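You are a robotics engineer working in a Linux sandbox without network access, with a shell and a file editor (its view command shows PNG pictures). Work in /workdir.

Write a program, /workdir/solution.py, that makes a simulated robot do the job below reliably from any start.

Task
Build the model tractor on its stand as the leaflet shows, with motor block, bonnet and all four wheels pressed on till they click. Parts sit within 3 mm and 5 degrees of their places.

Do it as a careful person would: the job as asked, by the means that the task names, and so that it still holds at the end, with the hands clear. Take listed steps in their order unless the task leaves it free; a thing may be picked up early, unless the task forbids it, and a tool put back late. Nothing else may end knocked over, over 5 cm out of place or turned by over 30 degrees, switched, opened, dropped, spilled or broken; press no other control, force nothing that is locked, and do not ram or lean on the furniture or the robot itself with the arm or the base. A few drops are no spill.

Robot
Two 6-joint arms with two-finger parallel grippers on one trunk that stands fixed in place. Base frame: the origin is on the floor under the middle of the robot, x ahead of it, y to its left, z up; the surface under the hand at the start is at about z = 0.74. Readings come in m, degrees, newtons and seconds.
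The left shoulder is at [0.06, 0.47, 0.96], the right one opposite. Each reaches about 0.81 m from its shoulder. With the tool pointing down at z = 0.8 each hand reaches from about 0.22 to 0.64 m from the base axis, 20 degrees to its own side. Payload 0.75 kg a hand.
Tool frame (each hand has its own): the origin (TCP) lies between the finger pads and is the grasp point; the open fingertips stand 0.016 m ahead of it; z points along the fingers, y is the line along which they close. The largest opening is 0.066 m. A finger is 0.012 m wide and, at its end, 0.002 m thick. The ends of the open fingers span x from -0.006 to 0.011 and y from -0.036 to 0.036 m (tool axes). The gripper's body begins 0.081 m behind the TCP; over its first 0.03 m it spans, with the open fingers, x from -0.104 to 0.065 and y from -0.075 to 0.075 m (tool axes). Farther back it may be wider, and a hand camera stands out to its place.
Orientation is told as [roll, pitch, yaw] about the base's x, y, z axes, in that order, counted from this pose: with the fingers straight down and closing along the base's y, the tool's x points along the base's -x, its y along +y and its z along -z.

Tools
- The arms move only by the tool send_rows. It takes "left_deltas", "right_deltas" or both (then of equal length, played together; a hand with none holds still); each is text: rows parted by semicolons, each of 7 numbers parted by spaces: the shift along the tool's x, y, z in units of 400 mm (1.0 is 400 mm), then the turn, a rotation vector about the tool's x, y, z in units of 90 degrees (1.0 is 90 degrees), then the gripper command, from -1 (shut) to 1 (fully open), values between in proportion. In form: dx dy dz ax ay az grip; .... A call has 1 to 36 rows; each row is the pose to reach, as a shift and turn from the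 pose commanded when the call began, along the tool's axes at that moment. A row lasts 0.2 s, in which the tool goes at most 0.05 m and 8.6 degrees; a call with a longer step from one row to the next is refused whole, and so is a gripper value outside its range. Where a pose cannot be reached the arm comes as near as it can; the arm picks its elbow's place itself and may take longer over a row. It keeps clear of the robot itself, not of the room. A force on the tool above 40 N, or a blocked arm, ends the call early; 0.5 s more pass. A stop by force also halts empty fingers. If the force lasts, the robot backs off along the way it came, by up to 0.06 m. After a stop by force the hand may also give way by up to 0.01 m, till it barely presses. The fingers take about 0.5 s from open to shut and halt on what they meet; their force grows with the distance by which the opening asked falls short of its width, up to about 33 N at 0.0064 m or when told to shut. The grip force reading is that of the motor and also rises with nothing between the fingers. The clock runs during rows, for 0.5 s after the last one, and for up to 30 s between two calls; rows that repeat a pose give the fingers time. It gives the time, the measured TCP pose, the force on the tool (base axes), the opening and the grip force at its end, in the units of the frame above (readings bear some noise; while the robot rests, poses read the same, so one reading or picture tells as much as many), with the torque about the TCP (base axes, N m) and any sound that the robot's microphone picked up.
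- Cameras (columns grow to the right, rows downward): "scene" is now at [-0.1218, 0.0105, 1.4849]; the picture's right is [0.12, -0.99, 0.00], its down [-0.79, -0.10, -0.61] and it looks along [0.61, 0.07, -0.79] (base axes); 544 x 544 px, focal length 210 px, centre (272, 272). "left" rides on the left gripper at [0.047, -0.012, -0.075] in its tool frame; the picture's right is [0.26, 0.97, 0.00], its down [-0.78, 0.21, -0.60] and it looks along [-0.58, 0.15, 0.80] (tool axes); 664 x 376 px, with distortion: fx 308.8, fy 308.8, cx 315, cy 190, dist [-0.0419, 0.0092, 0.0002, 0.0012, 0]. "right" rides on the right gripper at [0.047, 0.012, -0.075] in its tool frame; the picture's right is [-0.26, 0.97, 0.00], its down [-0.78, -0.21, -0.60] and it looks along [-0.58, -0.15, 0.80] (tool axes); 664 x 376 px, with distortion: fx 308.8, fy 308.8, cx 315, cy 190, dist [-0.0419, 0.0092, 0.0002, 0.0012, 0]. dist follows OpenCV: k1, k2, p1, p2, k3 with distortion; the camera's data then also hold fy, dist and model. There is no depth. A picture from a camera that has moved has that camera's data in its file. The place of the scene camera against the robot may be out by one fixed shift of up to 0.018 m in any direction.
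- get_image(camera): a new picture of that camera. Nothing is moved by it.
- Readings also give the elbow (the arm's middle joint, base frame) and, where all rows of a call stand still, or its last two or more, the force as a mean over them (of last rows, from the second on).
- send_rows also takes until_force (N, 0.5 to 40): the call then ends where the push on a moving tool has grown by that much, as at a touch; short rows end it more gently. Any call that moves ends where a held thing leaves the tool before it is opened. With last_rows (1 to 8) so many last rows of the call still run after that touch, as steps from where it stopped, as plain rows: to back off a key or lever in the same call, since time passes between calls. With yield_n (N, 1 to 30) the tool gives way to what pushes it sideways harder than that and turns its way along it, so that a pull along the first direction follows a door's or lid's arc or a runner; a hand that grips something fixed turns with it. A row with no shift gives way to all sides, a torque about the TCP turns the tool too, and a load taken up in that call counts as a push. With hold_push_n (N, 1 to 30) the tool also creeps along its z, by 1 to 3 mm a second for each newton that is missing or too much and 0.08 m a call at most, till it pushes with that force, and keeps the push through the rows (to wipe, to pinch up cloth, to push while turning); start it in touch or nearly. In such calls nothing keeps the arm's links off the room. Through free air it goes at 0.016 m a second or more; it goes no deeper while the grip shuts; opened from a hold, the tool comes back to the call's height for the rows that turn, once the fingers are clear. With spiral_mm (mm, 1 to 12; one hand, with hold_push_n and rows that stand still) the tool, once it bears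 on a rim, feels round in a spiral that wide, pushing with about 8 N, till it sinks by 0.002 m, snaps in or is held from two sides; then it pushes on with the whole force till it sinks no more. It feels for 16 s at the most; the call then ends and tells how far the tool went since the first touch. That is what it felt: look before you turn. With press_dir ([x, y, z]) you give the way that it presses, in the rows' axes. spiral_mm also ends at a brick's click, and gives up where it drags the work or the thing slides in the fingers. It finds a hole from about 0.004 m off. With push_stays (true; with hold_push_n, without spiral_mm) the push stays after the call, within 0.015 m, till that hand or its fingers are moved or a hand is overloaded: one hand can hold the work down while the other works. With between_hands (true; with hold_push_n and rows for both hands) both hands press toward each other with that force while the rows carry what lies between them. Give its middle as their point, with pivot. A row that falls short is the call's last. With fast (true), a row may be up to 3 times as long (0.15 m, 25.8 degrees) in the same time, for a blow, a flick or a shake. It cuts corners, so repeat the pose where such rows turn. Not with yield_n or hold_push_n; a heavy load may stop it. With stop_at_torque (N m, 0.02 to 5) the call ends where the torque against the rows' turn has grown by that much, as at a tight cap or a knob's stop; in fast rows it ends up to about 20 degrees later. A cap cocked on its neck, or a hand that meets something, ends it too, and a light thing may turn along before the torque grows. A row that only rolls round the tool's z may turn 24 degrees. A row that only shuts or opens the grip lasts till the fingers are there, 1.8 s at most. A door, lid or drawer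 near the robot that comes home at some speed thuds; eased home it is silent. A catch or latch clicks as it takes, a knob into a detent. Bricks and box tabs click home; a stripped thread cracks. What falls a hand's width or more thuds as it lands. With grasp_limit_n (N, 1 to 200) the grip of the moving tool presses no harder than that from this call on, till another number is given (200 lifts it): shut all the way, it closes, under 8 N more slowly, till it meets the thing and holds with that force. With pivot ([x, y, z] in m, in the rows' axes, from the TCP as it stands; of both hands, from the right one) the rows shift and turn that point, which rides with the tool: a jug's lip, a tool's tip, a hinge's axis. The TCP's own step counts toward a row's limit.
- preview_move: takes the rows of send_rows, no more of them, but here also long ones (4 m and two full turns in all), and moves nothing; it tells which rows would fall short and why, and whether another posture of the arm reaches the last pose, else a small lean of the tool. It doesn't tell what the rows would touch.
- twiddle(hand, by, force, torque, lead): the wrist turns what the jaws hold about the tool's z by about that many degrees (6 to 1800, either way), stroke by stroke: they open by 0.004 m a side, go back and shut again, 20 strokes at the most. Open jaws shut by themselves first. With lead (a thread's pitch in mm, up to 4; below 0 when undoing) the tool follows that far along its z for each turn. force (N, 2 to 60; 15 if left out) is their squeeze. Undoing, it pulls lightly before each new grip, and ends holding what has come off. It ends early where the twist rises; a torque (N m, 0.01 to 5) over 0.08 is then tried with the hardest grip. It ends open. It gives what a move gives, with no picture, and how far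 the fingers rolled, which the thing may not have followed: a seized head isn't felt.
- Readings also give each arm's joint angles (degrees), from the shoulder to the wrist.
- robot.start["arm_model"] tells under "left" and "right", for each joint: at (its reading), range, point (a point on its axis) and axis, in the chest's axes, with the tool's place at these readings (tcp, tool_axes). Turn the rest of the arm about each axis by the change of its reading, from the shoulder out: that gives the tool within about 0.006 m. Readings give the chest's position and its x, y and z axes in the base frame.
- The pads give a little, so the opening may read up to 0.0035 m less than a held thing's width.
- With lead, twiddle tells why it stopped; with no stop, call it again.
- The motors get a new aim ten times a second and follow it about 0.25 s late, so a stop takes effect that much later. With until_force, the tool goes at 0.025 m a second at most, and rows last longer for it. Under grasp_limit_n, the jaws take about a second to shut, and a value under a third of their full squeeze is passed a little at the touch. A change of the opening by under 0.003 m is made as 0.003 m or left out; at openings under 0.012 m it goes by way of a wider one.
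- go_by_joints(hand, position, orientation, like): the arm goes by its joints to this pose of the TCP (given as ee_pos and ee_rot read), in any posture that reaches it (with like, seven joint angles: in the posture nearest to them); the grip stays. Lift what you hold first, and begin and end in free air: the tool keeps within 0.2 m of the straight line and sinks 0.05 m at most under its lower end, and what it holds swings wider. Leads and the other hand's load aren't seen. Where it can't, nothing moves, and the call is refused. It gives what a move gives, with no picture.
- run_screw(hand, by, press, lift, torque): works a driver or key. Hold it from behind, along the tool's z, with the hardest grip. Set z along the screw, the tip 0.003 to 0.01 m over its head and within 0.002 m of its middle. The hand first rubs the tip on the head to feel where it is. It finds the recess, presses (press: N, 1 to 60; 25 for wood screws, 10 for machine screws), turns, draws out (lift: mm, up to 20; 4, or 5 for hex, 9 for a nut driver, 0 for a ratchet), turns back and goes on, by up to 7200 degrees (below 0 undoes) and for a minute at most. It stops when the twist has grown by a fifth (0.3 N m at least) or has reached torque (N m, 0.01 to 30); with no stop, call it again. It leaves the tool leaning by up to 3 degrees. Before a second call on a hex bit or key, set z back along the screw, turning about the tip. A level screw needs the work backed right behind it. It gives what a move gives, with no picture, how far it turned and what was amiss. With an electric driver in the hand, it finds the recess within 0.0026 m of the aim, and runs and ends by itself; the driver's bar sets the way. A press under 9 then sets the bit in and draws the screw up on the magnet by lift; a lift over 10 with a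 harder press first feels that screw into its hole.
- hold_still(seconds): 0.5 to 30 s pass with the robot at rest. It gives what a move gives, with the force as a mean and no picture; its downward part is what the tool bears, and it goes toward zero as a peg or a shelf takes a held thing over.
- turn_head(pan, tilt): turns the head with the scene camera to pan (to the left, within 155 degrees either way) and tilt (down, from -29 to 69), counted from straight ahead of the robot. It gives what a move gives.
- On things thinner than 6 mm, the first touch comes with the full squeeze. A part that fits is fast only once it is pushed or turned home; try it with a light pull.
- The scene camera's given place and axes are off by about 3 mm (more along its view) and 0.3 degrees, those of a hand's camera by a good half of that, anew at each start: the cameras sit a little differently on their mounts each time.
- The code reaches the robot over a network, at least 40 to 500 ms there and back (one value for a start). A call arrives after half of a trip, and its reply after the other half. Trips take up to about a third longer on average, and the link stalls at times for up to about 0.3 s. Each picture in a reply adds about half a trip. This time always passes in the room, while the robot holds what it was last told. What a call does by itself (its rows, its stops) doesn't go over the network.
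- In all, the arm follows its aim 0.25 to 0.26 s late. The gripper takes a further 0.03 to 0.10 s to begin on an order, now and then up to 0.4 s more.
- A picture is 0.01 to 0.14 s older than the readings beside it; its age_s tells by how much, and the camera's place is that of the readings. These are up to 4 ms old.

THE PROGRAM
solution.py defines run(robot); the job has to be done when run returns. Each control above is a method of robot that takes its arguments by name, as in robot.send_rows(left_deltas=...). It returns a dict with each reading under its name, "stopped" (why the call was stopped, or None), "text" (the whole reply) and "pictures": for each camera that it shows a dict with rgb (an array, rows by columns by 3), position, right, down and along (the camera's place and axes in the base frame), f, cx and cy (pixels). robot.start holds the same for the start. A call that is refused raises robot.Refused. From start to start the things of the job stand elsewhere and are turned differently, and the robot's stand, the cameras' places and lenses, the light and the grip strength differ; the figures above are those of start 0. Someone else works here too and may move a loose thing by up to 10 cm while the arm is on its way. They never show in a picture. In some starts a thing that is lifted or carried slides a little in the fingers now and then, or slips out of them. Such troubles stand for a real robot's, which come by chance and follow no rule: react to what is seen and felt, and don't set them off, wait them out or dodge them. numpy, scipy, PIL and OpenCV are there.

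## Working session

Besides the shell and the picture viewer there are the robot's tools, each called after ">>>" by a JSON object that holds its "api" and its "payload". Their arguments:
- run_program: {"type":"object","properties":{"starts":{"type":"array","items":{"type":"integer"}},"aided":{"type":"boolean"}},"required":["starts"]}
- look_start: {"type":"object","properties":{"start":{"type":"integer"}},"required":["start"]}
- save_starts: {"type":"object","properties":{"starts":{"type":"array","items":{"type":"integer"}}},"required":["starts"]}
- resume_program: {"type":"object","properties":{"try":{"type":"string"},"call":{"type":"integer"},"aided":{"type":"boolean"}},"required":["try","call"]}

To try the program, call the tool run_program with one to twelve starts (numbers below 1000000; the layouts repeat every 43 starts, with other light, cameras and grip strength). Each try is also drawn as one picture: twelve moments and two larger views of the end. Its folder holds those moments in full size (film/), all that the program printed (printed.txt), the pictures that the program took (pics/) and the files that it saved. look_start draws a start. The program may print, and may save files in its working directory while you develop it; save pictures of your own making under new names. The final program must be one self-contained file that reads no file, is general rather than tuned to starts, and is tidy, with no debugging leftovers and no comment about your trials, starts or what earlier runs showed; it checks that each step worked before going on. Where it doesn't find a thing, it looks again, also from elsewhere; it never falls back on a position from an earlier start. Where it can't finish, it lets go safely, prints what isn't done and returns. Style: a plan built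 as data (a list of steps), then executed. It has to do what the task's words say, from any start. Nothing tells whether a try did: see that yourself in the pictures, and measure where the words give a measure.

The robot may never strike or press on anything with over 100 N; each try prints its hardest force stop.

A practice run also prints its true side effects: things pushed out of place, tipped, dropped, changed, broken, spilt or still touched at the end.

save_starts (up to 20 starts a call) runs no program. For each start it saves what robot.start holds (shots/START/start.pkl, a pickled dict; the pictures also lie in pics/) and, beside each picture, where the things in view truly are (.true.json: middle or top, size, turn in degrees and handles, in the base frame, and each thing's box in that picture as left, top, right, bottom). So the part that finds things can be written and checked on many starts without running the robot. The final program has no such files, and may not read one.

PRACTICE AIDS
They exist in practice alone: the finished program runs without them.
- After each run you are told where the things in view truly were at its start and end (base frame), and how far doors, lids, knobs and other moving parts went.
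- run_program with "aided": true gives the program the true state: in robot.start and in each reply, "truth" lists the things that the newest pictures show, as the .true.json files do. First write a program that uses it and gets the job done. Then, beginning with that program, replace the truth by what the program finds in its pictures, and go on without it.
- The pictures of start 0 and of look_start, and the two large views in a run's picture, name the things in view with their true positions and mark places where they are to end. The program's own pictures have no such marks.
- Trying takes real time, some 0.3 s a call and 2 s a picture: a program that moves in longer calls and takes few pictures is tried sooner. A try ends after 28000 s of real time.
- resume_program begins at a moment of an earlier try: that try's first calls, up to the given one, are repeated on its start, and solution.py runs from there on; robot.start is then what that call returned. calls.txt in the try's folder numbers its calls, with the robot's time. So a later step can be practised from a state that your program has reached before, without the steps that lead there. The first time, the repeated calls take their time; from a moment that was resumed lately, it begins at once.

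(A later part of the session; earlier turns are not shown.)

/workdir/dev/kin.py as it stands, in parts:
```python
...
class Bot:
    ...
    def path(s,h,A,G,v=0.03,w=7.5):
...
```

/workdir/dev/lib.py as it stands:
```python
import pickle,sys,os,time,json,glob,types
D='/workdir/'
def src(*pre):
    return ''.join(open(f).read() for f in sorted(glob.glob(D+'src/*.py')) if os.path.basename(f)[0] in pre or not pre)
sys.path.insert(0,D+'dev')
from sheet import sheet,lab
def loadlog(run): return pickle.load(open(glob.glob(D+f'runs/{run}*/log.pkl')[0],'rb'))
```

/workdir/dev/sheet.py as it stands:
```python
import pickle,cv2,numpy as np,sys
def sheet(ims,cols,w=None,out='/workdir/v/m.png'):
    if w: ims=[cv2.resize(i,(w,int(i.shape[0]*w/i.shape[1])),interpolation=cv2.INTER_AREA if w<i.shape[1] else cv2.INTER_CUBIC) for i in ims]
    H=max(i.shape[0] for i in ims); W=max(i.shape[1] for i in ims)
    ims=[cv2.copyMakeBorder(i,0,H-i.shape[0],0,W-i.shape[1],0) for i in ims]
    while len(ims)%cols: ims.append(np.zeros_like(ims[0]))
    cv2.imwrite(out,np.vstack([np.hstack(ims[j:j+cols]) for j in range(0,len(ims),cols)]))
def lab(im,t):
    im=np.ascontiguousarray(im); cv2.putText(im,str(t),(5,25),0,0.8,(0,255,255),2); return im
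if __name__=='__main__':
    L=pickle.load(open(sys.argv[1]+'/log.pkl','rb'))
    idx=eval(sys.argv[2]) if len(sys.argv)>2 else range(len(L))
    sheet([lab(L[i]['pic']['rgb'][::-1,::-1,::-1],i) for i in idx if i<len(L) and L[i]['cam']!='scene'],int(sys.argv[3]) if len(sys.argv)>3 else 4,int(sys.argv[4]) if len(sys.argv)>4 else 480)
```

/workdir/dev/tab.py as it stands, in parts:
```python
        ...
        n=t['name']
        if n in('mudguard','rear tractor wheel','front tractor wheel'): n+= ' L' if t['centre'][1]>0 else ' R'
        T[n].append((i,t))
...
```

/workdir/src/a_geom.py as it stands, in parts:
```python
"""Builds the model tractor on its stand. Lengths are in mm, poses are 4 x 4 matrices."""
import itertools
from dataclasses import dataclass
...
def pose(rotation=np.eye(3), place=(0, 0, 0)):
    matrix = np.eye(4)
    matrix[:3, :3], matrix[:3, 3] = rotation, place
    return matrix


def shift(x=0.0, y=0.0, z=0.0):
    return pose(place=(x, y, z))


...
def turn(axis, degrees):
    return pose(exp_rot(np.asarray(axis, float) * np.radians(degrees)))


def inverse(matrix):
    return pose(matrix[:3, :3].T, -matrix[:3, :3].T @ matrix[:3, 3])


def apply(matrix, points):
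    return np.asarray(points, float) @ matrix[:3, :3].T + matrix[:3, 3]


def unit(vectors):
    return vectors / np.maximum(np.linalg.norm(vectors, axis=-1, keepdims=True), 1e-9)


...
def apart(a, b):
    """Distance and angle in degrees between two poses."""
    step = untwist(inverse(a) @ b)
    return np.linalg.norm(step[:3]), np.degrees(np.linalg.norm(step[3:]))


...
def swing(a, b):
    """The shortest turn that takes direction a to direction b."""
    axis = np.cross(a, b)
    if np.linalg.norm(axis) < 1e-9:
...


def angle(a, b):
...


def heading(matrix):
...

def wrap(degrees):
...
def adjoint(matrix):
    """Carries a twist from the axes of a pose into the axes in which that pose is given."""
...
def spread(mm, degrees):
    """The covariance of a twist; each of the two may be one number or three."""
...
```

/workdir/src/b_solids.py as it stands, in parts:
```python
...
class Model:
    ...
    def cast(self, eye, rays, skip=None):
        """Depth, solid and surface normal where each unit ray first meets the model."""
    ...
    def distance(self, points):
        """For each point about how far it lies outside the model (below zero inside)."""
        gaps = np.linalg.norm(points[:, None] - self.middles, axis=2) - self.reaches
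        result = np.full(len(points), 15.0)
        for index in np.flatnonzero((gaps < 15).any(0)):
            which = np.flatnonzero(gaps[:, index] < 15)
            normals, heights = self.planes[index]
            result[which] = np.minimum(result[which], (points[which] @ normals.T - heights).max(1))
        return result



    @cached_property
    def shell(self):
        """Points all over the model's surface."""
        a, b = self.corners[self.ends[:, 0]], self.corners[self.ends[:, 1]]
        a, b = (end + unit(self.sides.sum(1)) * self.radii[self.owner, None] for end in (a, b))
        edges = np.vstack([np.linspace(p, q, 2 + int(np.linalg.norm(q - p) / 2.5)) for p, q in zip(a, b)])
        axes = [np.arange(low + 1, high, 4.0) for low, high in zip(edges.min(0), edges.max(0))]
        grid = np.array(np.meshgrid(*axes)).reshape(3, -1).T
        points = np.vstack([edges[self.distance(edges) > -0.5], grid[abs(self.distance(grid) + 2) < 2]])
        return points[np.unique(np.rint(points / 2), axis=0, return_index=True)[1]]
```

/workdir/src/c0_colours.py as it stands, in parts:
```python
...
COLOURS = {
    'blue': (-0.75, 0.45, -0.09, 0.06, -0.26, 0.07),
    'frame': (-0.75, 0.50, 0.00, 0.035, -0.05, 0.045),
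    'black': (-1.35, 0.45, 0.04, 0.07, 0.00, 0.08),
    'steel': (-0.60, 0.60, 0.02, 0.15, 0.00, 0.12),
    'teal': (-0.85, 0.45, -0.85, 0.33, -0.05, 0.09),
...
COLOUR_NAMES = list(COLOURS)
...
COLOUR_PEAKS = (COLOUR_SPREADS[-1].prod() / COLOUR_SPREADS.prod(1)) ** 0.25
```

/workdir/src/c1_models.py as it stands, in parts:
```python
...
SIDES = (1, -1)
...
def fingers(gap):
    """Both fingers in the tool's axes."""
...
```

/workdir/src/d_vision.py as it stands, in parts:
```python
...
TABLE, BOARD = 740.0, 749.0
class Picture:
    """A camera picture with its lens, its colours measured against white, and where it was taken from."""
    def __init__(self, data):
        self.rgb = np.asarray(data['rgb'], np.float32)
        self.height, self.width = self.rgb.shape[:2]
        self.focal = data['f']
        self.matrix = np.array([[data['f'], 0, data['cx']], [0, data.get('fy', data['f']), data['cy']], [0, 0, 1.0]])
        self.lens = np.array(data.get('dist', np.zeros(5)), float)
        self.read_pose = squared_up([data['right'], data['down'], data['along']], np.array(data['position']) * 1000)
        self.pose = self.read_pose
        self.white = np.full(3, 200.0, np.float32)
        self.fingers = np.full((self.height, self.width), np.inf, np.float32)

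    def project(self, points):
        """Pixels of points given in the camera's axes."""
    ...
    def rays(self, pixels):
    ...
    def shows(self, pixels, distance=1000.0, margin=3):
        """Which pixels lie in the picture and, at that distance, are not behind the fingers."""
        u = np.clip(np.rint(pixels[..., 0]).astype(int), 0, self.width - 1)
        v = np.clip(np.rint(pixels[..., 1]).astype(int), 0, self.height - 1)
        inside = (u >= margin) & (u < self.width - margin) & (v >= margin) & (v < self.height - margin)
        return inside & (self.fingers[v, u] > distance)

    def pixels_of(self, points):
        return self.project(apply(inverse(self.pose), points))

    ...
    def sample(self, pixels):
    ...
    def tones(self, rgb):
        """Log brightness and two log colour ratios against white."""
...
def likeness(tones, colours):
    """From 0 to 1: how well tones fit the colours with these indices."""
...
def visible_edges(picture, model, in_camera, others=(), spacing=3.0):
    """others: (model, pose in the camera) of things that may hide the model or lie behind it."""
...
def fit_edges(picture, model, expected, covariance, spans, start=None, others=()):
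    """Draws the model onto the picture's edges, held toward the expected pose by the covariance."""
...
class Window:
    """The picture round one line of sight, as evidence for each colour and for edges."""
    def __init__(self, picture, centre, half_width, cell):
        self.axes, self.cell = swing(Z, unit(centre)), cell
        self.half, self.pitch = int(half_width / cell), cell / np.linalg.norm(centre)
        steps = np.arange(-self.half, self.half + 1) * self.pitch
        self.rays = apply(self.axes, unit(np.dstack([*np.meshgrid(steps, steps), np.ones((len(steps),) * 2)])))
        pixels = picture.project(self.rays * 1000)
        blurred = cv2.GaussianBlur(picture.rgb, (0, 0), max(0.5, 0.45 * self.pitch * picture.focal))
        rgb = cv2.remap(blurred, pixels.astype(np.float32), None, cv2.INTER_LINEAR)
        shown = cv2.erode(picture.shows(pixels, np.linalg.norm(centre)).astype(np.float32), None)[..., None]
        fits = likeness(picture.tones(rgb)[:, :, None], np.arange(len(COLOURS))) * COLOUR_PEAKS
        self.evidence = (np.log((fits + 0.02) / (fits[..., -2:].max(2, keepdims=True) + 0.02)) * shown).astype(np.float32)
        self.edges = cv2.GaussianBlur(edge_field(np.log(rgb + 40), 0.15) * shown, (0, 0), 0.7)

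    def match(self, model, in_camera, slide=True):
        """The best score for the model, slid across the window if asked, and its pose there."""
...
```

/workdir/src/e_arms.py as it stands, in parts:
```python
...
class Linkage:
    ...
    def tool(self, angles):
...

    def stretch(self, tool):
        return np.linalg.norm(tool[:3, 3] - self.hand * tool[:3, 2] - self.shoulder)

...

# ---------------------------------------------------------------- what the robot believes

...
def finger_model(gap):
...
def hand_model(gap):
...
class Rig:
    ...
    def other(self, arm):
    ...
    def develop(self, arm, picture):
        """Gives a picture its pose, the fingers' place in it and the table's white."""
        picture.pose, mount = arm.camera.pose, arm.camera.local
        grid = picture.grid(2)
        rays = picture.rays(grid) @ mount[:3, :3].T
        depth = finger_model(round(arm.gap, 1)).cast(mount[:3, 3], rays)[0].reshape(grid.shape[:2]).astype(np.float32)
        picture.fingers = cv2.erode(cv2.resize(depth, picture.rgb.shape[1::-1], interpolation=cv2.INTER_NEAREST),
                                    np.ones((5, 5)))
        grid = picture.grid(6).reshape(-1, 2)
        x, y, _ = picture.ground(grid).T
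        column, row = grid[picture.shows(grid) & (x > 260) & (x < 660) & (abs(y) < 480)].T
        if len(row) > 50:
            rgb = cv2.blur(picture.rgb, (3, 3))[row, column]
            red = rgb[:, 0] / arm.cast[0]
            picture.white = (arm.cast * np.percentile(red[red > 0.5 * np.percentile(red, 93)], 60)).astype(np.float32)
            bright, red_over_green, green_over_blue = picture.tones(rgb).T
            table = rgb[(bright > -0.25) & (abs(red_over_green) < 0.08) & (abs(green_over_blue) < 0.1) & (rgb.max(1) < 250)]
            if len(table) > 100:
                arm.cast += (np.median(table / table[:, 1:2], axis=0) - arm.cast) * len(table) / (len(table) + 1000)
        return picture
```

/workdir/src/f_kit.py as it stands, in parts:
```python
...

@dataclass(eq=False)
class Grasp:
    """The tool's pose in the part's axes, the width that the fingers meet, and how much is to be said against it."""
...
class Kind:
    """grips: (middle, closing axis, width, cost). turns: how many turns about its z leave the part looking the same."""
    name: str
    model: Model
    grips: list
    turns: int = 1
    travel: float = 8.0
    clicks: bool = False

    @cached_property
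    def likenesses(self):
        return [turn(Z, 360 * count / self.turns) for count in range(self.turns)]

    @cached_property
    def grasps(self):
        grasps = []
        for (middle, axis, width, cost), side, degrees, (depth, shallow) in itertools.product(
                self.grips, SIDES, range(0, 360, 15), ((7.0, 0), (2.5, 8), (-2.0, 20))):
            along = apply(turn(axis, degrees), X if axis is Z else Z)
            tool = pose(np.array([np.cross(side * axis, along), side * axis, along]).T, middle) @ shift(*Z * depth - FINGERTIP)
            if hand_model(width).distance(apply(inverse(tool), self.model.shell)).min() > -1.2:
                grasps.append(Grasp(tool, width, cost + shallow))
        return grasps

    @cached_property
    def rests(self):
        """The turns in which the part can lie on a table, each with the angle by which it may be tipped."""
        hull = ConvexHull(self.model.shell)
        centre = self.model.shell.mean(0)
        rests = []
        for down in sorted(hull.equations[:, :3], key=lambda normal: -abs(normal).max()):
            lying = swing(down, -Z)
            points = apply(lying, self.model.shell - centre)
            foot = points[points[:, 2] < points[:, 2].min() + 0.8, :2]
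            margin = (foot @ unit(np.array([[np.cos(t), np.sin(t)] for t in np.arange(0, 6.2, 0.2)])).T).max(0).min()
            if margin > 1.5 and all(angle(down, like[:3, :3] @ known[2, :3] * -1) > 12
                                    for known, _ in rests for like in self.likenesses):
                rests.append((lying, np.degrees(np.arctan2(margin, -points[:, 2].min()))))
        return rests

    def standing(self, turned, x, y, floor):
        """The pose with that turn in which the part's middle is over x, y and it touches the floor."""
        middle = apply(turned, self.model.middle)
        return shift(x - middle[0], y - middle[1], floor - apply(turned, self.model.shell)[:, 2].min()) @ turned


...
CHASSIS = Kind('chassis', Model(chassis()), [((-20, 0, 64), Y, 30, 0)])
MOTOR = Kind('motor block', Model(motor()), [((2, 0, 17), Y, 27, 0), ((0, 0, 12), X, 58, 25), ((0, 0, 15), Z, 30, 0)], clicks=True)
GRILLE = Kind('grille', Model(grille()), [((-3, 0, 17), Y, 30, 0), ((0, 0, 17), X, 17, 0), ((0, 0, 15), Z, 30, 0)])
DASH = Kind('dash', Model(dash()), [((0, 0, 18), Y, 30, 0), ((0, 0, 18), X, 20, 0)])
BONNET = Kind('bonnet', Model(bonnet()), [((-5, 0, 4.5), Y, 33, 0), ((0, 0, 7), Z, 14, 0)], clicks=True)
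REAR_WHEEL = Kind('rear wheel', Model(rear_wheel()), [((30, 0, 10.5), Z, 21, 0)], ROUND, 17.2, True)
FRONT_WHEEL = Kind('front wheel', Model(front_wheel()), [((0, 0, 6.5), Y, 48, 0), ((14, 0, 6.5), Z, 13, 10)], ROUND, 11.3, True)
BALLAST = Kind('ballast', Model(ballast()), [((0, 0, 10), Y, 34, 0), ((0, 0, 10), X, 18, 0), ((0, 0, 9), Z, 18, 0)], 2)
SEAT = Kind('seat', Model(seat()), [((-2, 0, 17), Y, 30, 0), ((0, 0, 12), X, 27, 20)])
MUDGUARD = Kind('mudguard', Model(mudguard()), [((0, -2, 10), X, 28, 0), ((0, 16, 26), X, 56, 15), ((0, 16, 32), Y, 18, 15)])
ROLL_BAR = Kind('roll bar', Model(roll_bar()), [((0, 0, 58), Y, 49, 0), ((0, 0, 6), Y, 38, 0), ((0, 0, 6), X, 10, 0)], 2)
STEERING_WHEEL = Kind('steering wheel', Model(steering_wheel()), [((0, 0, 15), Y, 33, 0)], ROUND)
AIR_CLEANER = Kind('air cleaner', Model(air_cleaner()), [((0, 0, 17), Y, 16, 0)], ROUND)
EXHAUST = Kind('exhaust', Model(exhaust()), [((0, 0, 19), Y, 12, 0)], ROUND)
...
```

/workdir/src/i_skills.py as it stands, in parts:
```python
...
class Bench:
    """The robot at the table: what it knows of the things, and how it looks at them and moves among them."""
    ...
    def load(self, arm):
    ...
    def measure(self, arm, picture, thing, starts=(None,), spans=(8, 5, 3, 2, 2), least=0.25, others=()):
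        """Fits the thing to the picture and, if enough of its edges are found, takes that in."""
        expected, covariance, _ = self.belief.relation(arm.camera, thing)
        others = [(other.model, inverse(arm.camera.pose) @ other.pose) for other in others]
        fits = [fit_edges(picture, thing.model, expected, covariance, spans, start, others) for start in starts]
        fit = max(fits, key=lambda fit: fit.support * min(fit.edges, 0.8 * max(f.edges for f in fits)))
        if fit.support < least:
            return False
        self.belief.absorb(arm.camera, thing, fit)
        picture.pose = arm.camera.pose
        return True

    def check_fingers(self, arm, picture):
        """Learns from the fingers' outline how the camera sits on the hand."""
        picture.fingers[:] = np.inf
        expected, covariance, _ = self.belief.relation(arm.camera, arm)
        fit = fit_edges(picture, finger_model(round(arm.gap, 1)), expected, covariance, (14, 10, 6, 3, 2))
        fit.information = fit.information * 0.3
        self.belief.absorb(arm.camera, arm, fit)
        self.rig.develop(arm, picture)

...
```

View /workdir/v/m.png

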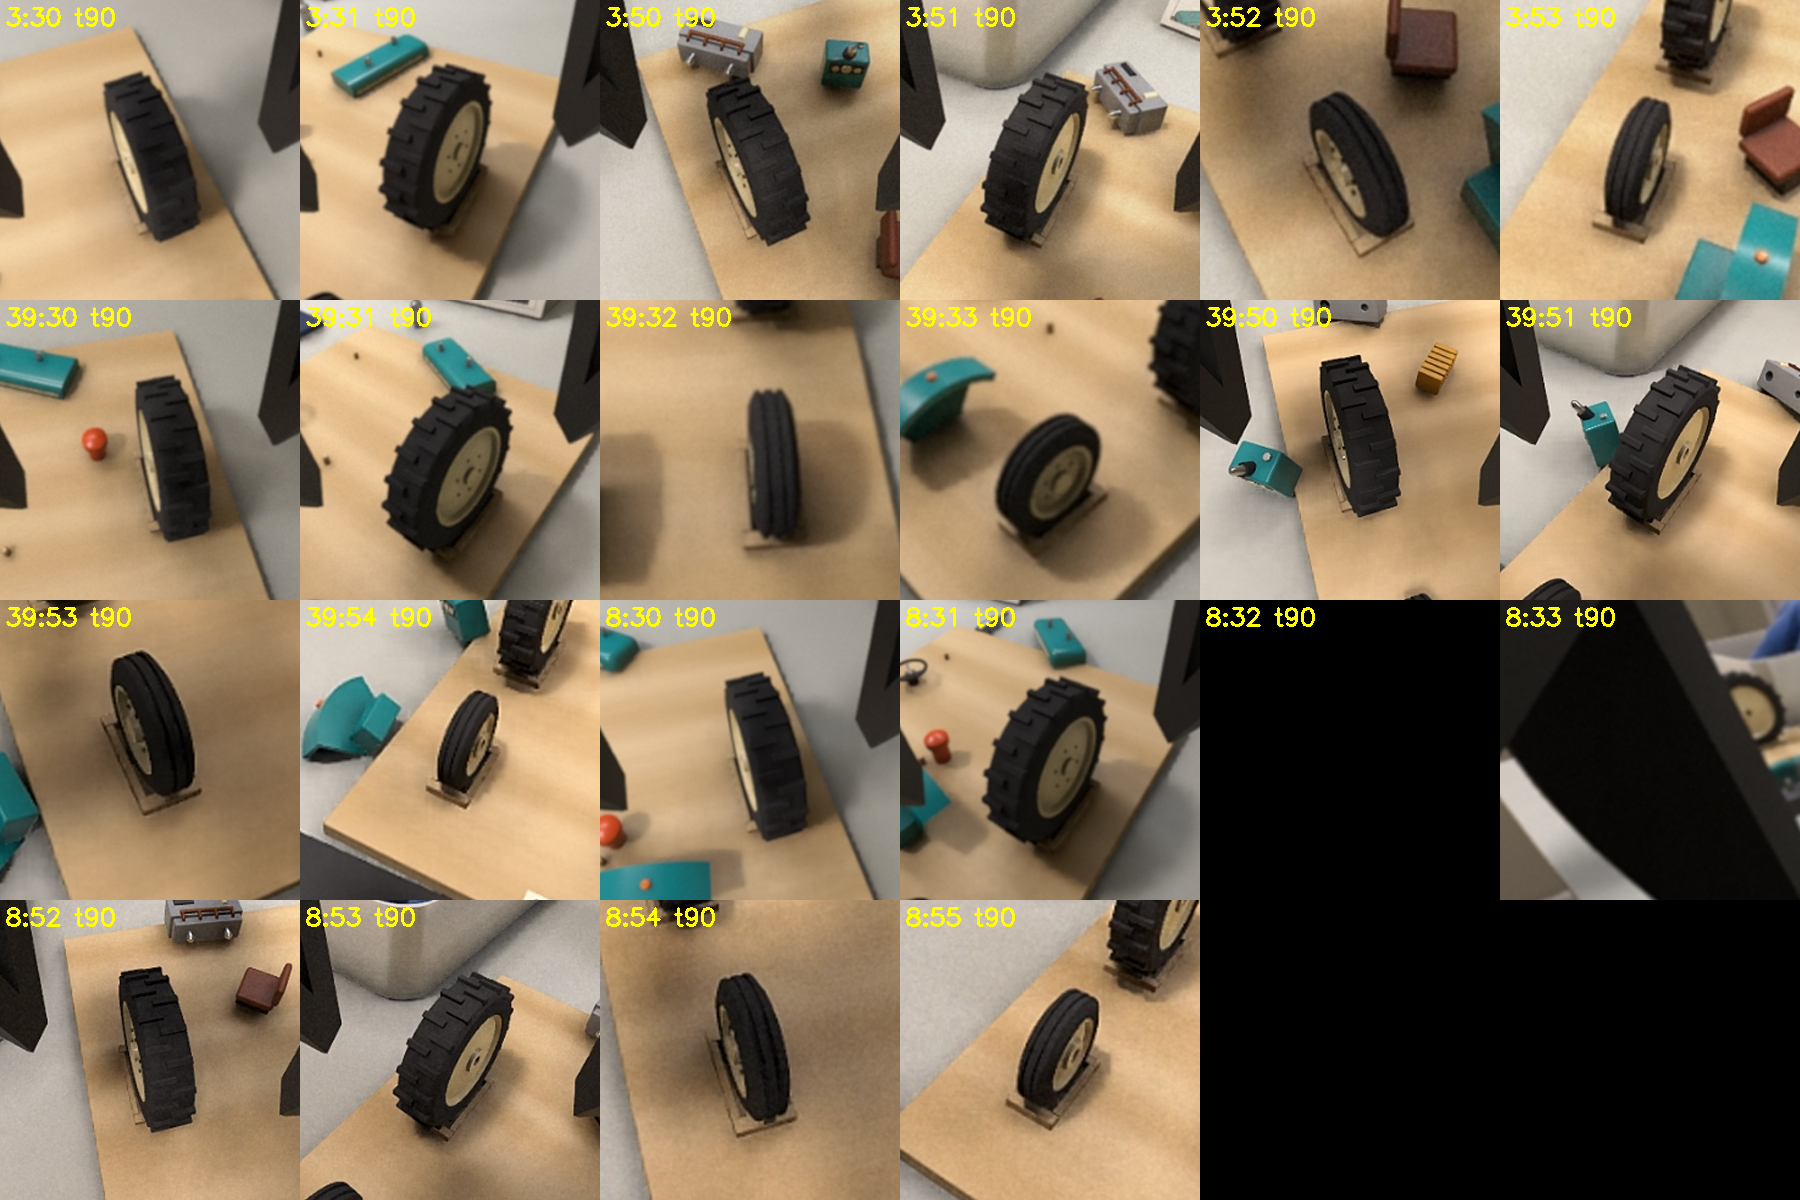

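```bash
cd /workdir && python3 - <<'EOF'
import re
p='src/d_vision.py'; s=open(p).read()
s=s.replace("self.fingers","self.blocked")
s=s.replace('''are not behind the fingers."""''','''are not behind anything known."""''')
s=s.replace('''    def pixels_of(self, points):''','''    def block(self, model, where):
        """Notes how far away a known thing is in each pixel that it covers."""
        in_camera = inverse(self.pose) @ where
        corners = self.project(apply(in_camera, model.corners))
        left, top = np.maximum(corners.min(0) - 8, 0).astype(int)
        right, bottom = np.minimum(corners.max(0) + 8, (self.width, self.height)).astype(int)
        if right > left + 2 and bottom > top + 2 and apply(in_camera, model.corners)[:, 2].max() > 0:
            grid = np.mgrid[top:bottom:2, left:right:2][::-1].transpose(1, 2, 0) + 0.5
            depth = model.cast(inverse(in_camera)[:3, 3], self.rays(grid) @ in_camera[:3, :3])[0].astype(np.float32)
            depth = depth.reshape(grid.shape[:2]).repeat(2, 0).repeat(2, 1)[:bottom - top, :right - left]
            patch = self.blocked[top:bottom, left:right]
            np.minimum(patch, cv2.erode(depth, np.ones((5, 5))), out=patch)

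    def without(self, things):
        """A copy in which these things count as blocking the view."""
        picture = copy.copy(self)
        picture.blocked = self.blocked.copy()
        for thing in things:
            picture.block(thing.model, thing.pose)
        return picture

    def pixels_of(self, points):''')
s=s.replace('''@dataclass
class Edges:''','''def colour_evidence(tones):
    """For each colour, the log odds against the table and the boards."""
    fits = likeness(tones[..., None, :], np.arange(len(COLOURS))) * COLOUR_PEAKS
    return np.log((fits + 0.02) / (fits[..., -2:].max(-1, keepdims=True) + 0.02)).astype(np.float32)


@dataclass
class Edges:''')
s=s.replace('''        fits = likeness(picture.tones(rgb)[:, :, None], np.arange(len(COLOURS))) * COLOUR_PEAKS
        self.evidence = (np.log((fits + 0.02) / (fits[..., -2:].max(2, keepdims=True) + 0.02)) * shown).astype(np.float32)
''','''        self.evidence = colour_evidence(picture.tones(rgb)) * shown
''')
s=s.replace("picture.shows(pixels, np.linalg.norm(centre))","picture.shows(pixels, np.linalg.norm(centre) + 150)")
open(p,'w').write(s)
p='src/a_geom.py'; s=open(p).read()
s=s.replace("import itertools","import copy\nimport itertools")
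open(p,'w').write(s)
p='src/e_arms.py'; s=open(p).read()
a=s.index("        picture.pose, mount = arm.camera.pose"); b=s.index("        grid = picture.grid(6)")
s=s[:a]+'''        picture.pose = arm.camera.pose
        picture.block(finger_model(round(arm.gap, 1)), arm.pose)
        picture.block(hand_model(round(self.other(arm).gap)), self.other(arm).pose)
'''+s[b:]
a=s.index("    def stretch(self, tool):"); b=s.index("# ---------------------------------------------------------------- what the robot believes")
s=s[:a]+'''    def wrist(self, tool):
        return tool[..., :3, 3] - self.hand * tool[..., :3, 2] - self.shoulder

    def angles(self, tool):
        """The joint angles for one pose or for an array of poses."""
        x, y, z = np.moveaxis(self.wrist(tool), -1, 0)
        a, b = self.upper, self.fore
        bend = np.arccos(np.clip((x * x + y * y + z * z - a * a - b * b) / (2 * a * b), -1, 1))
        waist = np.arctan2(y, x)
        pitch = bend - np.arctan2(z, np.hypot(x, y)) - np.arctan2(b * np.sin(bend), a + b * np.cos(bend))
        cw, sw, cp, sp = np.cos(waist), np.sin(waist), np.cos(pitch), np.sin(pitch)
        forearm = np.stack([cw * cp, sw * cp, -sp, -sw, cw, 0 * cw, cw * sp, sw * sp, cp], -1).reshape(*x.shape, 3, 3)
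        n = forearm @ tool[..., :3, :3] @ self.FLANGE.T
        return np.stack([-waist, pitch - bend, bend, -np.arctan2(n[..., 1, 0], -n[..., 2, 0]),
                         np.arccos(np.clip(n[..., 0, 0], -1, 1)), -np.arctan2(n[..., 0, 1], n[..., 0, 2])], -1)

    def spare(self, tool):
        """How far poses lie inside the arm's reach: in mm of stretch, or in half degrees of the tightest joint."""
        angles, stretch = self.angles(tool), np.linalg.norm(self.wrist(tool), axis=-1)
        joints = np.minimum(np.minimum(angles - self.lowest, self.highest - angles).min(-1) - 0.14, angles[..., 4] - 0.2)
        return np.minimum(np.minimum(stretch - 200, self.upper + self.fore - 14 - stretch), np.degrees(joints) * 2)

    def reaches(self, tool):
        return self.spare(tool) > 0


'''+s[b:]
open(p,'w').write(s)
p='src/i_skills.py'; s=open(p).read()
s=s.replace("picture.fingers[:]","picture.blocked[:]")
open(p,'w').write(s)

p='src/f_kit.py'; s=open(p).read()
a=s.index("    @cached_property\n    def rests"); b=s.index("    def standing")
s=s[:a]+'''    @cached_property
    def centre_of_mass(self):
        axes = [np.arange(low, high, 1.1) for low, high in zip(self.model.shell.min(0), self.model.shell.max(0))]
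        grid = np.array(np.meshgrid(*axes)).reshape(3, -1).T
        return grid[self.model.distance(grid) < 0].mean(0)

    @cached_property
    def rests(self):
        """The turns in which the part can lie on a table, each with the angle by which it may be tipped."""
        hull = ConvexHull(self.model.shell)
        ways = unit(np.array([[np.cos(t), np.sin(t)] for t in np.radians(np.arange(0, 360, 5))]))
        rests = []
        for down in np.vstack([np.eye(3), -np.eye(3), hull.equations[:, :3]]):
            lying = swing(down, -Z)
            points = apply(lying, hull.points[hull.vertices] - self.centre_of_mass)
            rise = points[:, 2] - points[:, 2].min()
            margin = (points[rise < 0.4, :2] @ ways.T).max(0).min()
            rests.append((lying, np.degrees(np.arctan2(margin, -points[:, 2].min()))))
        distinct = []
        for lying, tipping in sorted(rests, key=lambda rest: -rest[1] - 3 * (abs(rest[0][2, :3]).max() > 0.9999)):
            if tipping > 0 and all(angle(lying[2, :3], (known @ like)[2, :3]) > 25
                                   for known, _ in distinct for like in self.likenesses):
                distinct.append((lying, tipping))
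        return distinct

'''+s[b:]
open(p,'w').write(s)
EOF
cat > dev/t3.py <<'EOF'
import sys; sys.path.insert(0,'/workdir/dev')
from lib import *
exec(src()); np.set_printoptions(precision=2,suppress=True,linewidth=170)
for step in PLAN:
    k=step.kind; t=time.time()
    print(k.name,k.centre_of_mass,[((-r[2,:3]).round(1).tolist(),int(a)) for r,a in k.rests],'%.1f'%(time.time()-t))
st=pickle.load(open(f'shots/25/start.pkl','rb')); b=Bench(types.SimpleNamespace(start=st),[])
for a in b.arms: print(np.degrees(a.read),np.degrees(a.lowest),np.degrees(a.highest),a.spare(np.array([a.pose,a.pose])), apart(a.pose,a.aim))
EOF
python3 dev/t3.py
```

```text
motor block [-0.23  0.2  14.76] [([-0.0, -0.0, -1.0], 37), ([-0.0, -1.0, -0.0], 30), ([0.0, 1.0, -0.0], 20), ([-1.0, -0.0, -0.0], 13), ([1.0, -0.0, -0.0], 13), ([0.0, -0.0, 1.0], 3), ([-0.0, 0.7, 0.7], 4), ([-0.6, -0.0, 0.8], 4), ([0.7, -0.0, 0.8], 2), ([-0.9, -0.3, 0.3], 0), ([0.9, -0.3, 0.3], 0), ([-0.9, 0.3, 0.3], 0)] 0.2
grille [ 0.32  0.24 14.94] [([-1.0, -0.0, -0.0], 61), ([1.0, -0.0, -0.0], 49), ([0.0, -0.0, 1.0], 25), ([-0.0, -0.0, -1.0], 25), ([-0.0, -0.9, -0.3], 8), ([-0.0, 0.9, -0.3], 7), ([-0.1, 0.8, 0.6], 1), ([-0.5, 0.9, 0.0], 1), ([-0.5, -0.9, -0.0], 0)] 0.1
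dash [-0.6  -1.24 15.91] [([1.0, -0.0, -0.0], 50), ([-0.0, -1.0, -0.0], 27), ([0.1, 1.0, -0.0], 24), ([-1.0, -0.0, -0.2], 19), ([-0.0, -0.0, -1.0], 7), ([-0.0, 0.6, -0.8], 1)] 0.1
bonnet [-0.2  -0.02  7.05] [([-0.0, -0.0, -1.0], 66), ([0.0, -0.8, 0.7], 18), ([0.1, -0.4, 0.9], 16), ([-0.1, 0.3, 0.9], 15), ([0.0, 0.8, 0.7], 15), ([-1.0, -0.0, -0.0], 9), ([-0.0, 1.0, -0.0], 4), ([-0.0, -1.0, -0.0], 4), ([1.0, -0.0, -0.0], 1)] 0.1
rear wheel [ 0.    0.   10.75] [([0.0, -0.0, 1.0], 74), ([-0.0, -0.0, -1.0], 73), ([0.7, 0.7, 0.0], 5)] 0.9
front wheel [-0.   -0.    6.41] [([-0.0, -0.0, -1.0], 72), ([0.0, -0.0, 1.0], 72), ([-1.0, -0.0, -0.0], 9)] 0.5
ballast [-0.4  -0.34  9.15] [([-1.0, -0.0, -0.0], 45), ([0.0, -0.0, 1.0], 44), ([-0.0, -0.0, -1.0], 42), ([-0.0, -1.0, -0.0], 26)] 0.1
seat [-2.62 -0.92 12.75] [([-1.0, -0.0, -0.1], 42), ([0.6, -0.0, 0.8], 38), ([-0.0, -0.0, -1.0], 27), ([-0.0, -0.9, -0.4], 24), ([-0.0, 1.0, -0.2], 14), ([-0.6, -0.7, -0.3], 3), ([1.0, -0.0, 0.2], 3), ([-0.7, 0.7, -0.2], 1)] 0.1
mudguard [ 0.14  4.61 13.95] [([-0.0, 0.8, -0.6], 43), ([-0.0, -0.8, 0.6], 32), ([-0.0, -0.0, -1.0], 10), ([0.9, -0.0, -0.5], 12), ([-0.9, -0.0, -0.5], 12), ([-0.0, -1.0, -0.0], 1)] 0.1
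roll bar [-0.26 -0.07 27.03] [([-1.0, -0.0, 0.0], 78), ([-0.0, -0.0, -1.0], 9), ([-0.0, -1.0, -0.1], 6)] 0.1
steering wheel [-0.09  0.02 10.36] [([-0.0, -0.0, 1.0], 65), ([-0.0, -0.0, -1.0], 24), ([0.0, -0.8, -0.6], 12), ([-0.4, 0.8, 0.3], 3)] 0.3
air cleaner [ 0.13  0.08 12.22] [([-0.0, -0.0, -1.0], 23), ([0.9, 0.3, -0.1], 20), ([0.0, -0.0, 1.0], 10)] 0.3
exhaust [ 0.02  0.02 16.96] [([-0.0, -0.0, -1.0], 19), ([-0.2, 1.0, -0.0], 13), ([0.0, -0.0, 1.0], 4)] 0.2
[ 51.3  -65.82  62.02   0.03  94.72  51.1 ] [-175.   -182.78   -9.22 -175.04 -105.03 -174.95] [175.    -8.78 166.78 174.96 125.97 175.05] [46.45 46.45] (np.float64(2.49399488080602e-13), np.float64(7.435592842481364e-15))
[-52.   -62.31  66.98  -0.04  86.25 -51.7 ] [-175.01 -182.78   -9.21 -174.96 -105.04 -175.06] [174.99  -8.78 166.79 175.04 125.96 174.94] [63.39 63.39] (np.float64(2.5579538487363607e-13), np.float64(3.8513778807404164e-15))
```

```bash
cd /workdir && python3 - <<'EOF'
p='src/b_solids.py'; s=open(p).read()
s=s.replace('''        return result



    @cached_property
    def shell''','''        return result

    @cached_property
    def hull(self):
        ways = unit(np.array(list(itertools.product((-1, 0, 1), repeat=3)), float))
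        return ConvexHull(np.vstack([(s.rings.reshape(-1, 1, 3) + ways * s.radius).reshape(-1, 3) for s in self.solids]))

    @cached_property
    def extremes(self):
        return self.hull.points[self.hull.vertices]

    @cached_property
    def shell''')
open(p,'w').write(s)
p='src/f_kit.py'; s=open(p).read()
s=s.replace("        hull = ConvexHull(self.model.shell)\n","")
s=s.replace("hull.equations[:, :3]]","self.model.hull.equations[:, :3]]").replace("hull.points[hull.vertices] -","self.model.extremes -")
s=s.replace("tipping > 0 and","tipping > 4.5 and").replace("apply(turned, self.model.shell)[:, 2].min()","apply(turned, self.model.extremes)[:, 2].min()")
s=s.replace("zip(self.model.shell.min(0), self.model.shell.max(0))","zip(self.model.extremes.min(0), self.model.extremes.max(0))")
open(p,'w').write(s)
EOF
cat > src/h_search.py <<'EOF'


# ---------------------------------------------------------------- finding the parts

CELL = 3.0
CELLS = np.dstack(np.meshgrid(np.arange(160, 760, CELL), np.arange(-540, 540, CELL), indexing='ij'))


def from_above(picture, height):
    """The tones that a picture shows for each cell of the table at this height, and which cells it shows."""
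    points = apply(inverse(picture.pose), np.dstack([CELLS, np.full(CELLS.shape[:2], height)]))
    pixels = picture.project(points)
    distance = np.linalg.norm(points, axis=2)
    shown = picture.shows(pixels, distance + 150) & (points[..., 2] > 0.6 * distance) & (distance < 450)
    shown &= picture.pose[2, 3] - height > 0.5 * distance
    return picture.tones(picture.sample(pixels)), shown


class Ground:
    """The table from above: where it is bare, where the boards lie, and where a part may be set down."""

    def __init__(self):
        self.seen, self.bare, self.wood, self.plain = np.zeros((4, *CELLS.shape[:2]), np.float32)

    def add(self, picture):
        tones, shown = from_above(picture, (TABLE + BOARD) / 2)
        bare, wood = (likeness(cv2.blur(tones, (2, 2)), COLOUR_NAMES.index(name)) > 0.12 for name in ('table', 'wood'))
        even = abs(tones[..., 0] - cv2.medianBlur(tones[..., 0], 5)) < 0.1
        for tally, cells in ((self.seen, True), (self.bare, bare), (self.wood, wood), (self.plain, (bare | wood) & even)):
            tally += shown & cells

    def most(self, tally, share=0.5):
        return (tally > share * self.seen).astype(np.uint8)

    @property
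    def boards(self):
        """The cells that the boards cover, with their rims."""
        wood = cv2.morphologyEx(self.most(self.wood), cv2.MORPH_OPEN, np.ones((7, 7)))
        outlines = cv2.findContours(wood, cv2.RETR_EXTERNAL, cv2.CHAIN_APPROX_SIMPLE)[0]
        boards = np.zeros_like(wood)
        for outline in sorted(outlines, key=cv2.contourArea)[-2:]:
            cv2.fillConvexPoly(boards, np.rint(cv2.boxPoints(cv2.minAreaRect(outline))).astype(np.int32), 1)
        return cv2.dilate(boards, None) > 0


def candidates(pictures, kind, count):
    """Places on the table that show the colours of this kind of part, the likeliest first."""
    total, seen = np.zeros((2, *CELLS.shape[:2]), np.float32)
    for picture in pictures:
        tones, shown = from_above(picture, BOARD + 0.6 * kind.model.middle[2])
        total[shown] += colour_evidence(tones[shown])[:, kind.model.colours[0]].clip(0)
        seen += shown
    strength = cv2.GaussianBlur(total / (seen + 0.3), (0, 0), 0.3 * kind.model.reach / CELL)
    peaks = np.argwhere((strength == cv2.dilate(strength, np.ones((13, 13)))) & (strength > 0.05))
    peaks = sorted(peaks, key=lambda peak: -strength[tuple(peak)])
    places = [CELLS[tuple(peak)] for peak in peaks]
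    return [np.r_[place, BOARD + 10] for place in places if 225 < place[0] < 715][:count]


def best_views(pictures, point, reach, count):
    """The pictures that show most of a ball round the point, from nearest."""
    ball = point + reach * unit(np.array(list(itertools.product((-1, 0, 1), (-1, 0, 1), (0, 1))), float))

    def worth(picture):
        seen = apply(inverse(picture.pose), ball)
        distance = np.linalg.norm(point - picture.pose[:3, 3])
        return (picture.shows(picture.project(seen), distance + 150) & (seen[:, 2] > 0)).mean() ** 3 * 250 / distance

    return [picture for picture in sorted(pictures, key=worth)[::-1][:count] if worth(picture) > 0.08]


def lying_poses(picture, kind, point, count):
    """The poses near the point that explain a picture best, each with its score."""
    model, view, eye = kind.model, inverse(picture.pose), picture.pose[:3, 3]
    window = Window(picture, apply(view, point), model.reach + 28, max(1.5, model.reach / 13))

    def tried(turned, near):
        where = kind.standing(turned, *near[:2], BOARD - 3)
        height = apply(where, model.middle)[2]
        on_sight = eye + (near - eye) * (height - eye[2]) / (near[2] - eye[2])
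        score, in_camera = window.match(model, view @ kind.standing(turned, *on_sight[:2], BOARD - 3))
        return score, picture.pose @ in_camera

    def climbed(guess):
        for degrees in (14, 14, 7):
            for axis in np.eye(3):
                turned, middle = pose(guess[1][:3, :3]), apply(guess[1], model.middle)
                guess = max(guess, *(tried(turn(axis, side * degrees) @ turned, middle) for side in SIDES), key=first)
        return guess

    turns = [turn(Z, yaw) @ lying for lying, _ in kind.rests for yaw in range(0, 360, 20)]
    guesses = sorted((tried(turned, point) for turned in kind.unlike(turns, 10)), key=first, reverse=True)
    chosen = kind.unlike([where for _, where in guesses], 30)[:count]
    return sorted((climbed(guess) for guess in guesses if any(guess[1] is where for where in chosen)), key=first, reverse=True)


def first(pair):
    return pair[0]


@dataclass
class Sighting:
    score: float
    support: float
    pose: np.ndarray


def weigh(pictures, model, where):
    """Fits a guessed pose to the pictures in turn, and tells how well it then explains them."""
    about_middle = adjoint(shift(*model.middle))
    covariance, slack = (about_middle @ spread(*loose) @ about_middle.T for loose in ((5, 10), (1.0, 0.5)))
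    for spans in ((7, 5, 3, 2), (3, 2, 2)):
        fits = []
        for picture in pictures:
            fits.append(fit_edges(picture, model, inverse(picture.pose) @ where, covariance + slack, spans))
            covariance = np.linalg.inv(np.linalg.inv(covariance + slack) + fits[-1].information)
            where = picture.pose @ fits[-1].in_camera
    scores = [Window(picture, apply(fit.in_camera, model.middle), model.reach + 5, max(0.8, model.reach / 30))
              .match(model, fit.in_camera, slide=False)[0] for picture, fit in zip(pictures, fits)]
    support = sum(fit.support * fit.edges for fit in fits) / max(1, sum(fit.edges for fit in fits))
    return Sighting(np.mean(scores) * (0.3 + support), support, where)


def recognise(pictures, kind, points, count):
    """The best explanation of the pictures by this kind of part near one of the points, or None."""
    guesses = []
    for point in points:
        views = best_views(pictures, point, kind.model.reach, 2)
        if views:
            guesses += [(score, where, views) for score, where in lying_poses(views[0], kind, point, count)]
    guesses = sorted(guesses, key=first, reverse=True)[:count + 1]
    sightings = [weigh(views, kind.model, where) for _, where, views in guesses]
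    return max(sightings, key=lambda sighting: sighting.score, default=None)
EOF
python3 - <<'EOF'
p='/workdir/src/f_kit.py'; s=open(p).read()
s=s.replace('''    def standing(''','''    def unlike(self, poses, degrees):
        """Leaves out each pose that is turned like an earlier one."""
        kept, limit = [], 1 + 2 * np.cos(np.radians(degrees))
        for where in poses:
            likes = (where @ self.likenesses)[:, :3, :3]
            if all((likes * other[:3, :3]).sum((1, 2)).max() < limit for other in kept):
                kept.append(where)
        return kept

    def standing(''')
s=s.replace("return [turn(Z, 360 * count / self.turns) for count in range(self.turns)]","return np.array([turn(Z, 360 * count / self.turns) for count in range(self.turns)])")
open(p,'w').write(s)
EOF
python3 dev/t3.py | head -13
cat > dev/det.py <<'EOF'
import sys; sys.path.insert(0,'/workdir/dev')
from lib import *
exec(src()); np.set_printoptions(precision=1,suppress=True,linewidth=170)
NAMES={'grey motor block':MOTOR,'radiator grille':GRILLE,'dash and fuel tank':DASH,'teal bonnet':BONNET,'rear tractor wheel':REAR_WHEEL,'front tractor wheel':FRONT_WHEEL,'front ballast':BALLAST,'brown tractor seat':SEAT,'mudguard':MUDGUARD,'roll bar':ROLL_BAR,'steering wheel':STEERING_WHEEL,'air cleaner':AIR_CLEANER,'exhaust stack':EXHAUST}
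def mk(p):
    P=Picture(p['pic']); P.pose=p.get('pose2',p['pose']); P.white=p['white']; P.block(finger_model(round(p['gap'],1)),P.pose@inverse(p['mount'])); P.truth=p['truth']; return P
def crop(P,model,where,label='',size=220,draw=True,others=()):
    u=P.pixels_of(apply(where,model.middle)); r=model.reach*1.25*P.focal/np.linalg.norm(apply(where,model.middle)-P.pose[:3,3])*1.1
    k=2*r/size; M=np.array([[-k,0,u[0]+r],[0,-k,u[1]+r]])
    im=cv2.warpAffine(P.rgb[...,::-1].astype(np.uint8).copy(),M,(size,size),flags=cv2.INTER_CUBIC|cv2.WARP_INVERSE_MAP)
    if draw:
        e=visible_edges(P,model,inverse(P.pose)@where,others,spacing=max(.7,4*k))
        for q in P.pixels_of(apply(where,e.points)): cv2.circle(im,tuple(np.rint((u+r-q)/k*8).astype(int).tolist()),7,(255,0,255),-1,cv2.LINE_AA,3)
    cv2.putText(im,label,(2,13),0,.45,(0,0,0),3); cv2.putText(im,label,(2,13),0,.45,(0,255,255),1); return im
def versus(P,kind,where):
    c=apply(where,kind.model.middle); ts=[t for t in P.truth if NAMES.get(t['name']) is kind]
    if not ts: return 'no truth'
    t=min(ts,key=lambda t:np.linalg.norm(np.array(t['centre'])*1000-c))
    return f"d {c-np.array(t['centre'])*1000} tilt {angle(where[:3,2],Z):.0f}/{t.get('tilt',0):.0f} dyaw {wrap(heading(where)+90-t.get('yaw',0)):.0f}"
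EOF
cat > dev/d1.py <<'EOF'
exec(open('/workdir/dev/det.py').read())
tiles=[]
for run in sys.argv[1].split(','):
    L=loadlog('009_start'+run+'/../009_start'+run)['pics']
    pics=[mk(p) for p in L if p.get('tag')=='survey']
    f=[(p['pose2']@f[1]) for p in L for f in p['fits'] if f[0]=='chassis'][-1]
    for P in pics: P.block(CHASSIS.model,f)
    for kind in (AIR_CLEANER,BALLAST,SEAT,BONNET,MUDGUARD,MUDGUARD,DASH,REAR_WHEEL,REAR_WHEEL,FRONT_WHEEL,FRONT_WHEEL,ROLL_BAR,STEERING_WHEEL,MOTOR,GRILLE,EXHAUST):
        t=time.time(); pts=candidates(pics,kind,4); s=recognise(pics,kind,pts,2)
        if s is None: print(run,kind.name,'none'); continue
        c=apply(s.pose,kind.model.middle); V=best_views(pics,c,kind.model.reach,1) or pics
        rank=np.argmin([np.linalg.norm(p-c) for p in pts])
        print(run,'%-14s'%kind.name,'rank',rank,'/',len(pts),'%.0f %.2f'%(s.score,s.support),c,versus(V[0],kind,s.pose),'%.1fs'%(time.time()-t))
        tiles.append(crop(V[0],kind.model,s.pose,run+kind.name))
        for P in pics: P.block(kind.model,s.pose)
sheet(tiles,8,220)
EOF
python3 dev/d1.py 5,8,35
```

```text
motor block [ 0.25  0.4  14.68] [([-0.0, -0.0, -1.0], 34), ([-0.0, -1.0, -0.0], 26), ([0.0, 1.0, -0.0], 21), ([1.0, -0.0, -0.0], 12), ([-1.0, -0.0, -0.0], 11)] 0.2
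grille [ 0.47  0.24 15.38] [([-1.0, -0.0, -0.0], 60), ([1.0, -0.0, -0.0], 54), ([0.0, -0.0, 1.0], 25), ([-0.0, -0.0, -1.0], 21), ([-0.0, -0.9, -0.3], 7), ([-0.0, 0.9, -0.3], 7)] 0.1
dash [-0.58  0.48 15.74] [([1.0, -0.0, -0.0], 49), ([-1.0, -0.0, -0.1], 40), ([-0.0, 1.0, -0.0], 27), ([-0.0, -1.0, -0.0], 26), ([-0.0, -0.0, -1.0], 25)] 0.1
bonnet [-0.19  0.05  6.95] [([-0.0, -0.0, -1.0], 65), ([0.0, -0.8, 0.7], 17), ([-0.1, 0.4, 0.9], 16), ([-0.0, 0.8, 0.7], 16), ([-1.0, -0.0, -0.0], 9), ([0.1, -0.4, 0.9], 12), ([-0.0, 1.0, -0.0], 5), ([-0.0, -1.0, -0.0], 5)] 0.1
rear wheel [ 0.01  0.01 10.63] [([0.0, -0.0, 1.0], 74), ([-0.0, -0.0, -1.0], 73), ([0.7, 0.7, 0.0], 5)] 0.7
front wheel [0.01 0.01 6.75] [([0.0, -0.0, 1.0], 73), ([-0.0, -0.0, -1.0], 71), ([-0.0, 1.0, -0.0], 8)] 0.4
ballast [0.36 0.05 9.01] [([1.0, -0.0, -0.0], 45), ([0.0, -0.0, 1.0], 43), ([-0.0, -0.0, -1.0], 42), ([-0.0, 1.0, -0.0], 26)] 0.1
seat [-2.09  0.19 14.2 ] [([0.6, -0.0, 0.8], 40), ([-1.0, -0.0, -0.2], 34), ([-0.0, -0.0, -1.0], 27), ([-0.0, 0.9, -0.5], 29), ([-0.0, -0.9, -0.5], 29), ([1.0, -0.0, -0.1], 14)] 0.1
mudguard [ 0.01  4.9  14.29] [([-0.0, 0.8, -0.5], 41), ([-0.0, -0.8, 0.6], 37), ([-0.0, -0.0, -1.0], 15), ([0.9, -0.0, -0.5], 12), ([-0.9, -0.0, -0.5], 12)] 0.1
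roll bar [ 0.27  0.22 28.44] [([1.0, -0.0, 0.0], 78), ([-0.0, -0.0, -1.0], 9), ([-0.0, 1.0, -0.1], 6)] 0.1
steering wheel [ 0.09  0.02 10.46] [([-0.0, 0.0, 1.0], 66), ([-0.0, -0.0, -1.0], 24), ([0.5, 0.6, -0.6], 13)] 0.2
air cleaner [ 0.13  0.07 12.34] [([-0.0, -0.0, -1.0], 24), ([0.0, -0.0, 1.0], 10), ([0.9, 0.5, -0.1], 10)] 0.2
exhaust [ 0.02  0.02 17.  ] [([-0.0, -0.0, -1.0], 19), ([-0.2, 1.0, -0.0], 13), ([0.0, -0.0, 1.0], 4)] 0.1
5 air cleaner    rank 0 / 4 1631 0.62 [ 501.9 -192.5  757. ] d [ 3.9  2.5 -3. ] tilt 1/0 dyaw -54 1.4sTraceback (most recent call last):
  File "/workdir/dev/d1.py", line 9, in <module>
    t=time.time(); pts=candidates(pics,kind,4); s=recognise(pics,kind,pts,2)
                                                  ~~~~~~~~~^^^^^^^^^^^^^^^^^
  File "<string>", line 1292, in recognise
  File "<string>", line 1254, in lying_poses
  File "<string>", line 1254, in <genexpr>
  File "<string>", line 1243, in tried
  File "<string>", line 678, in match
  File "<string>", line 678, in <genexpr>
cv2.error: OpenCV(4.12.0) /io/opencv/modules/imgproc/src/templmatch.cpp:1168: error: (-215:Assertion failed) (depth == CV_8U || depth == CV_32F) && type == _templ.type() && _img.dims() <= 2 in function 'matchTemplate'
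```

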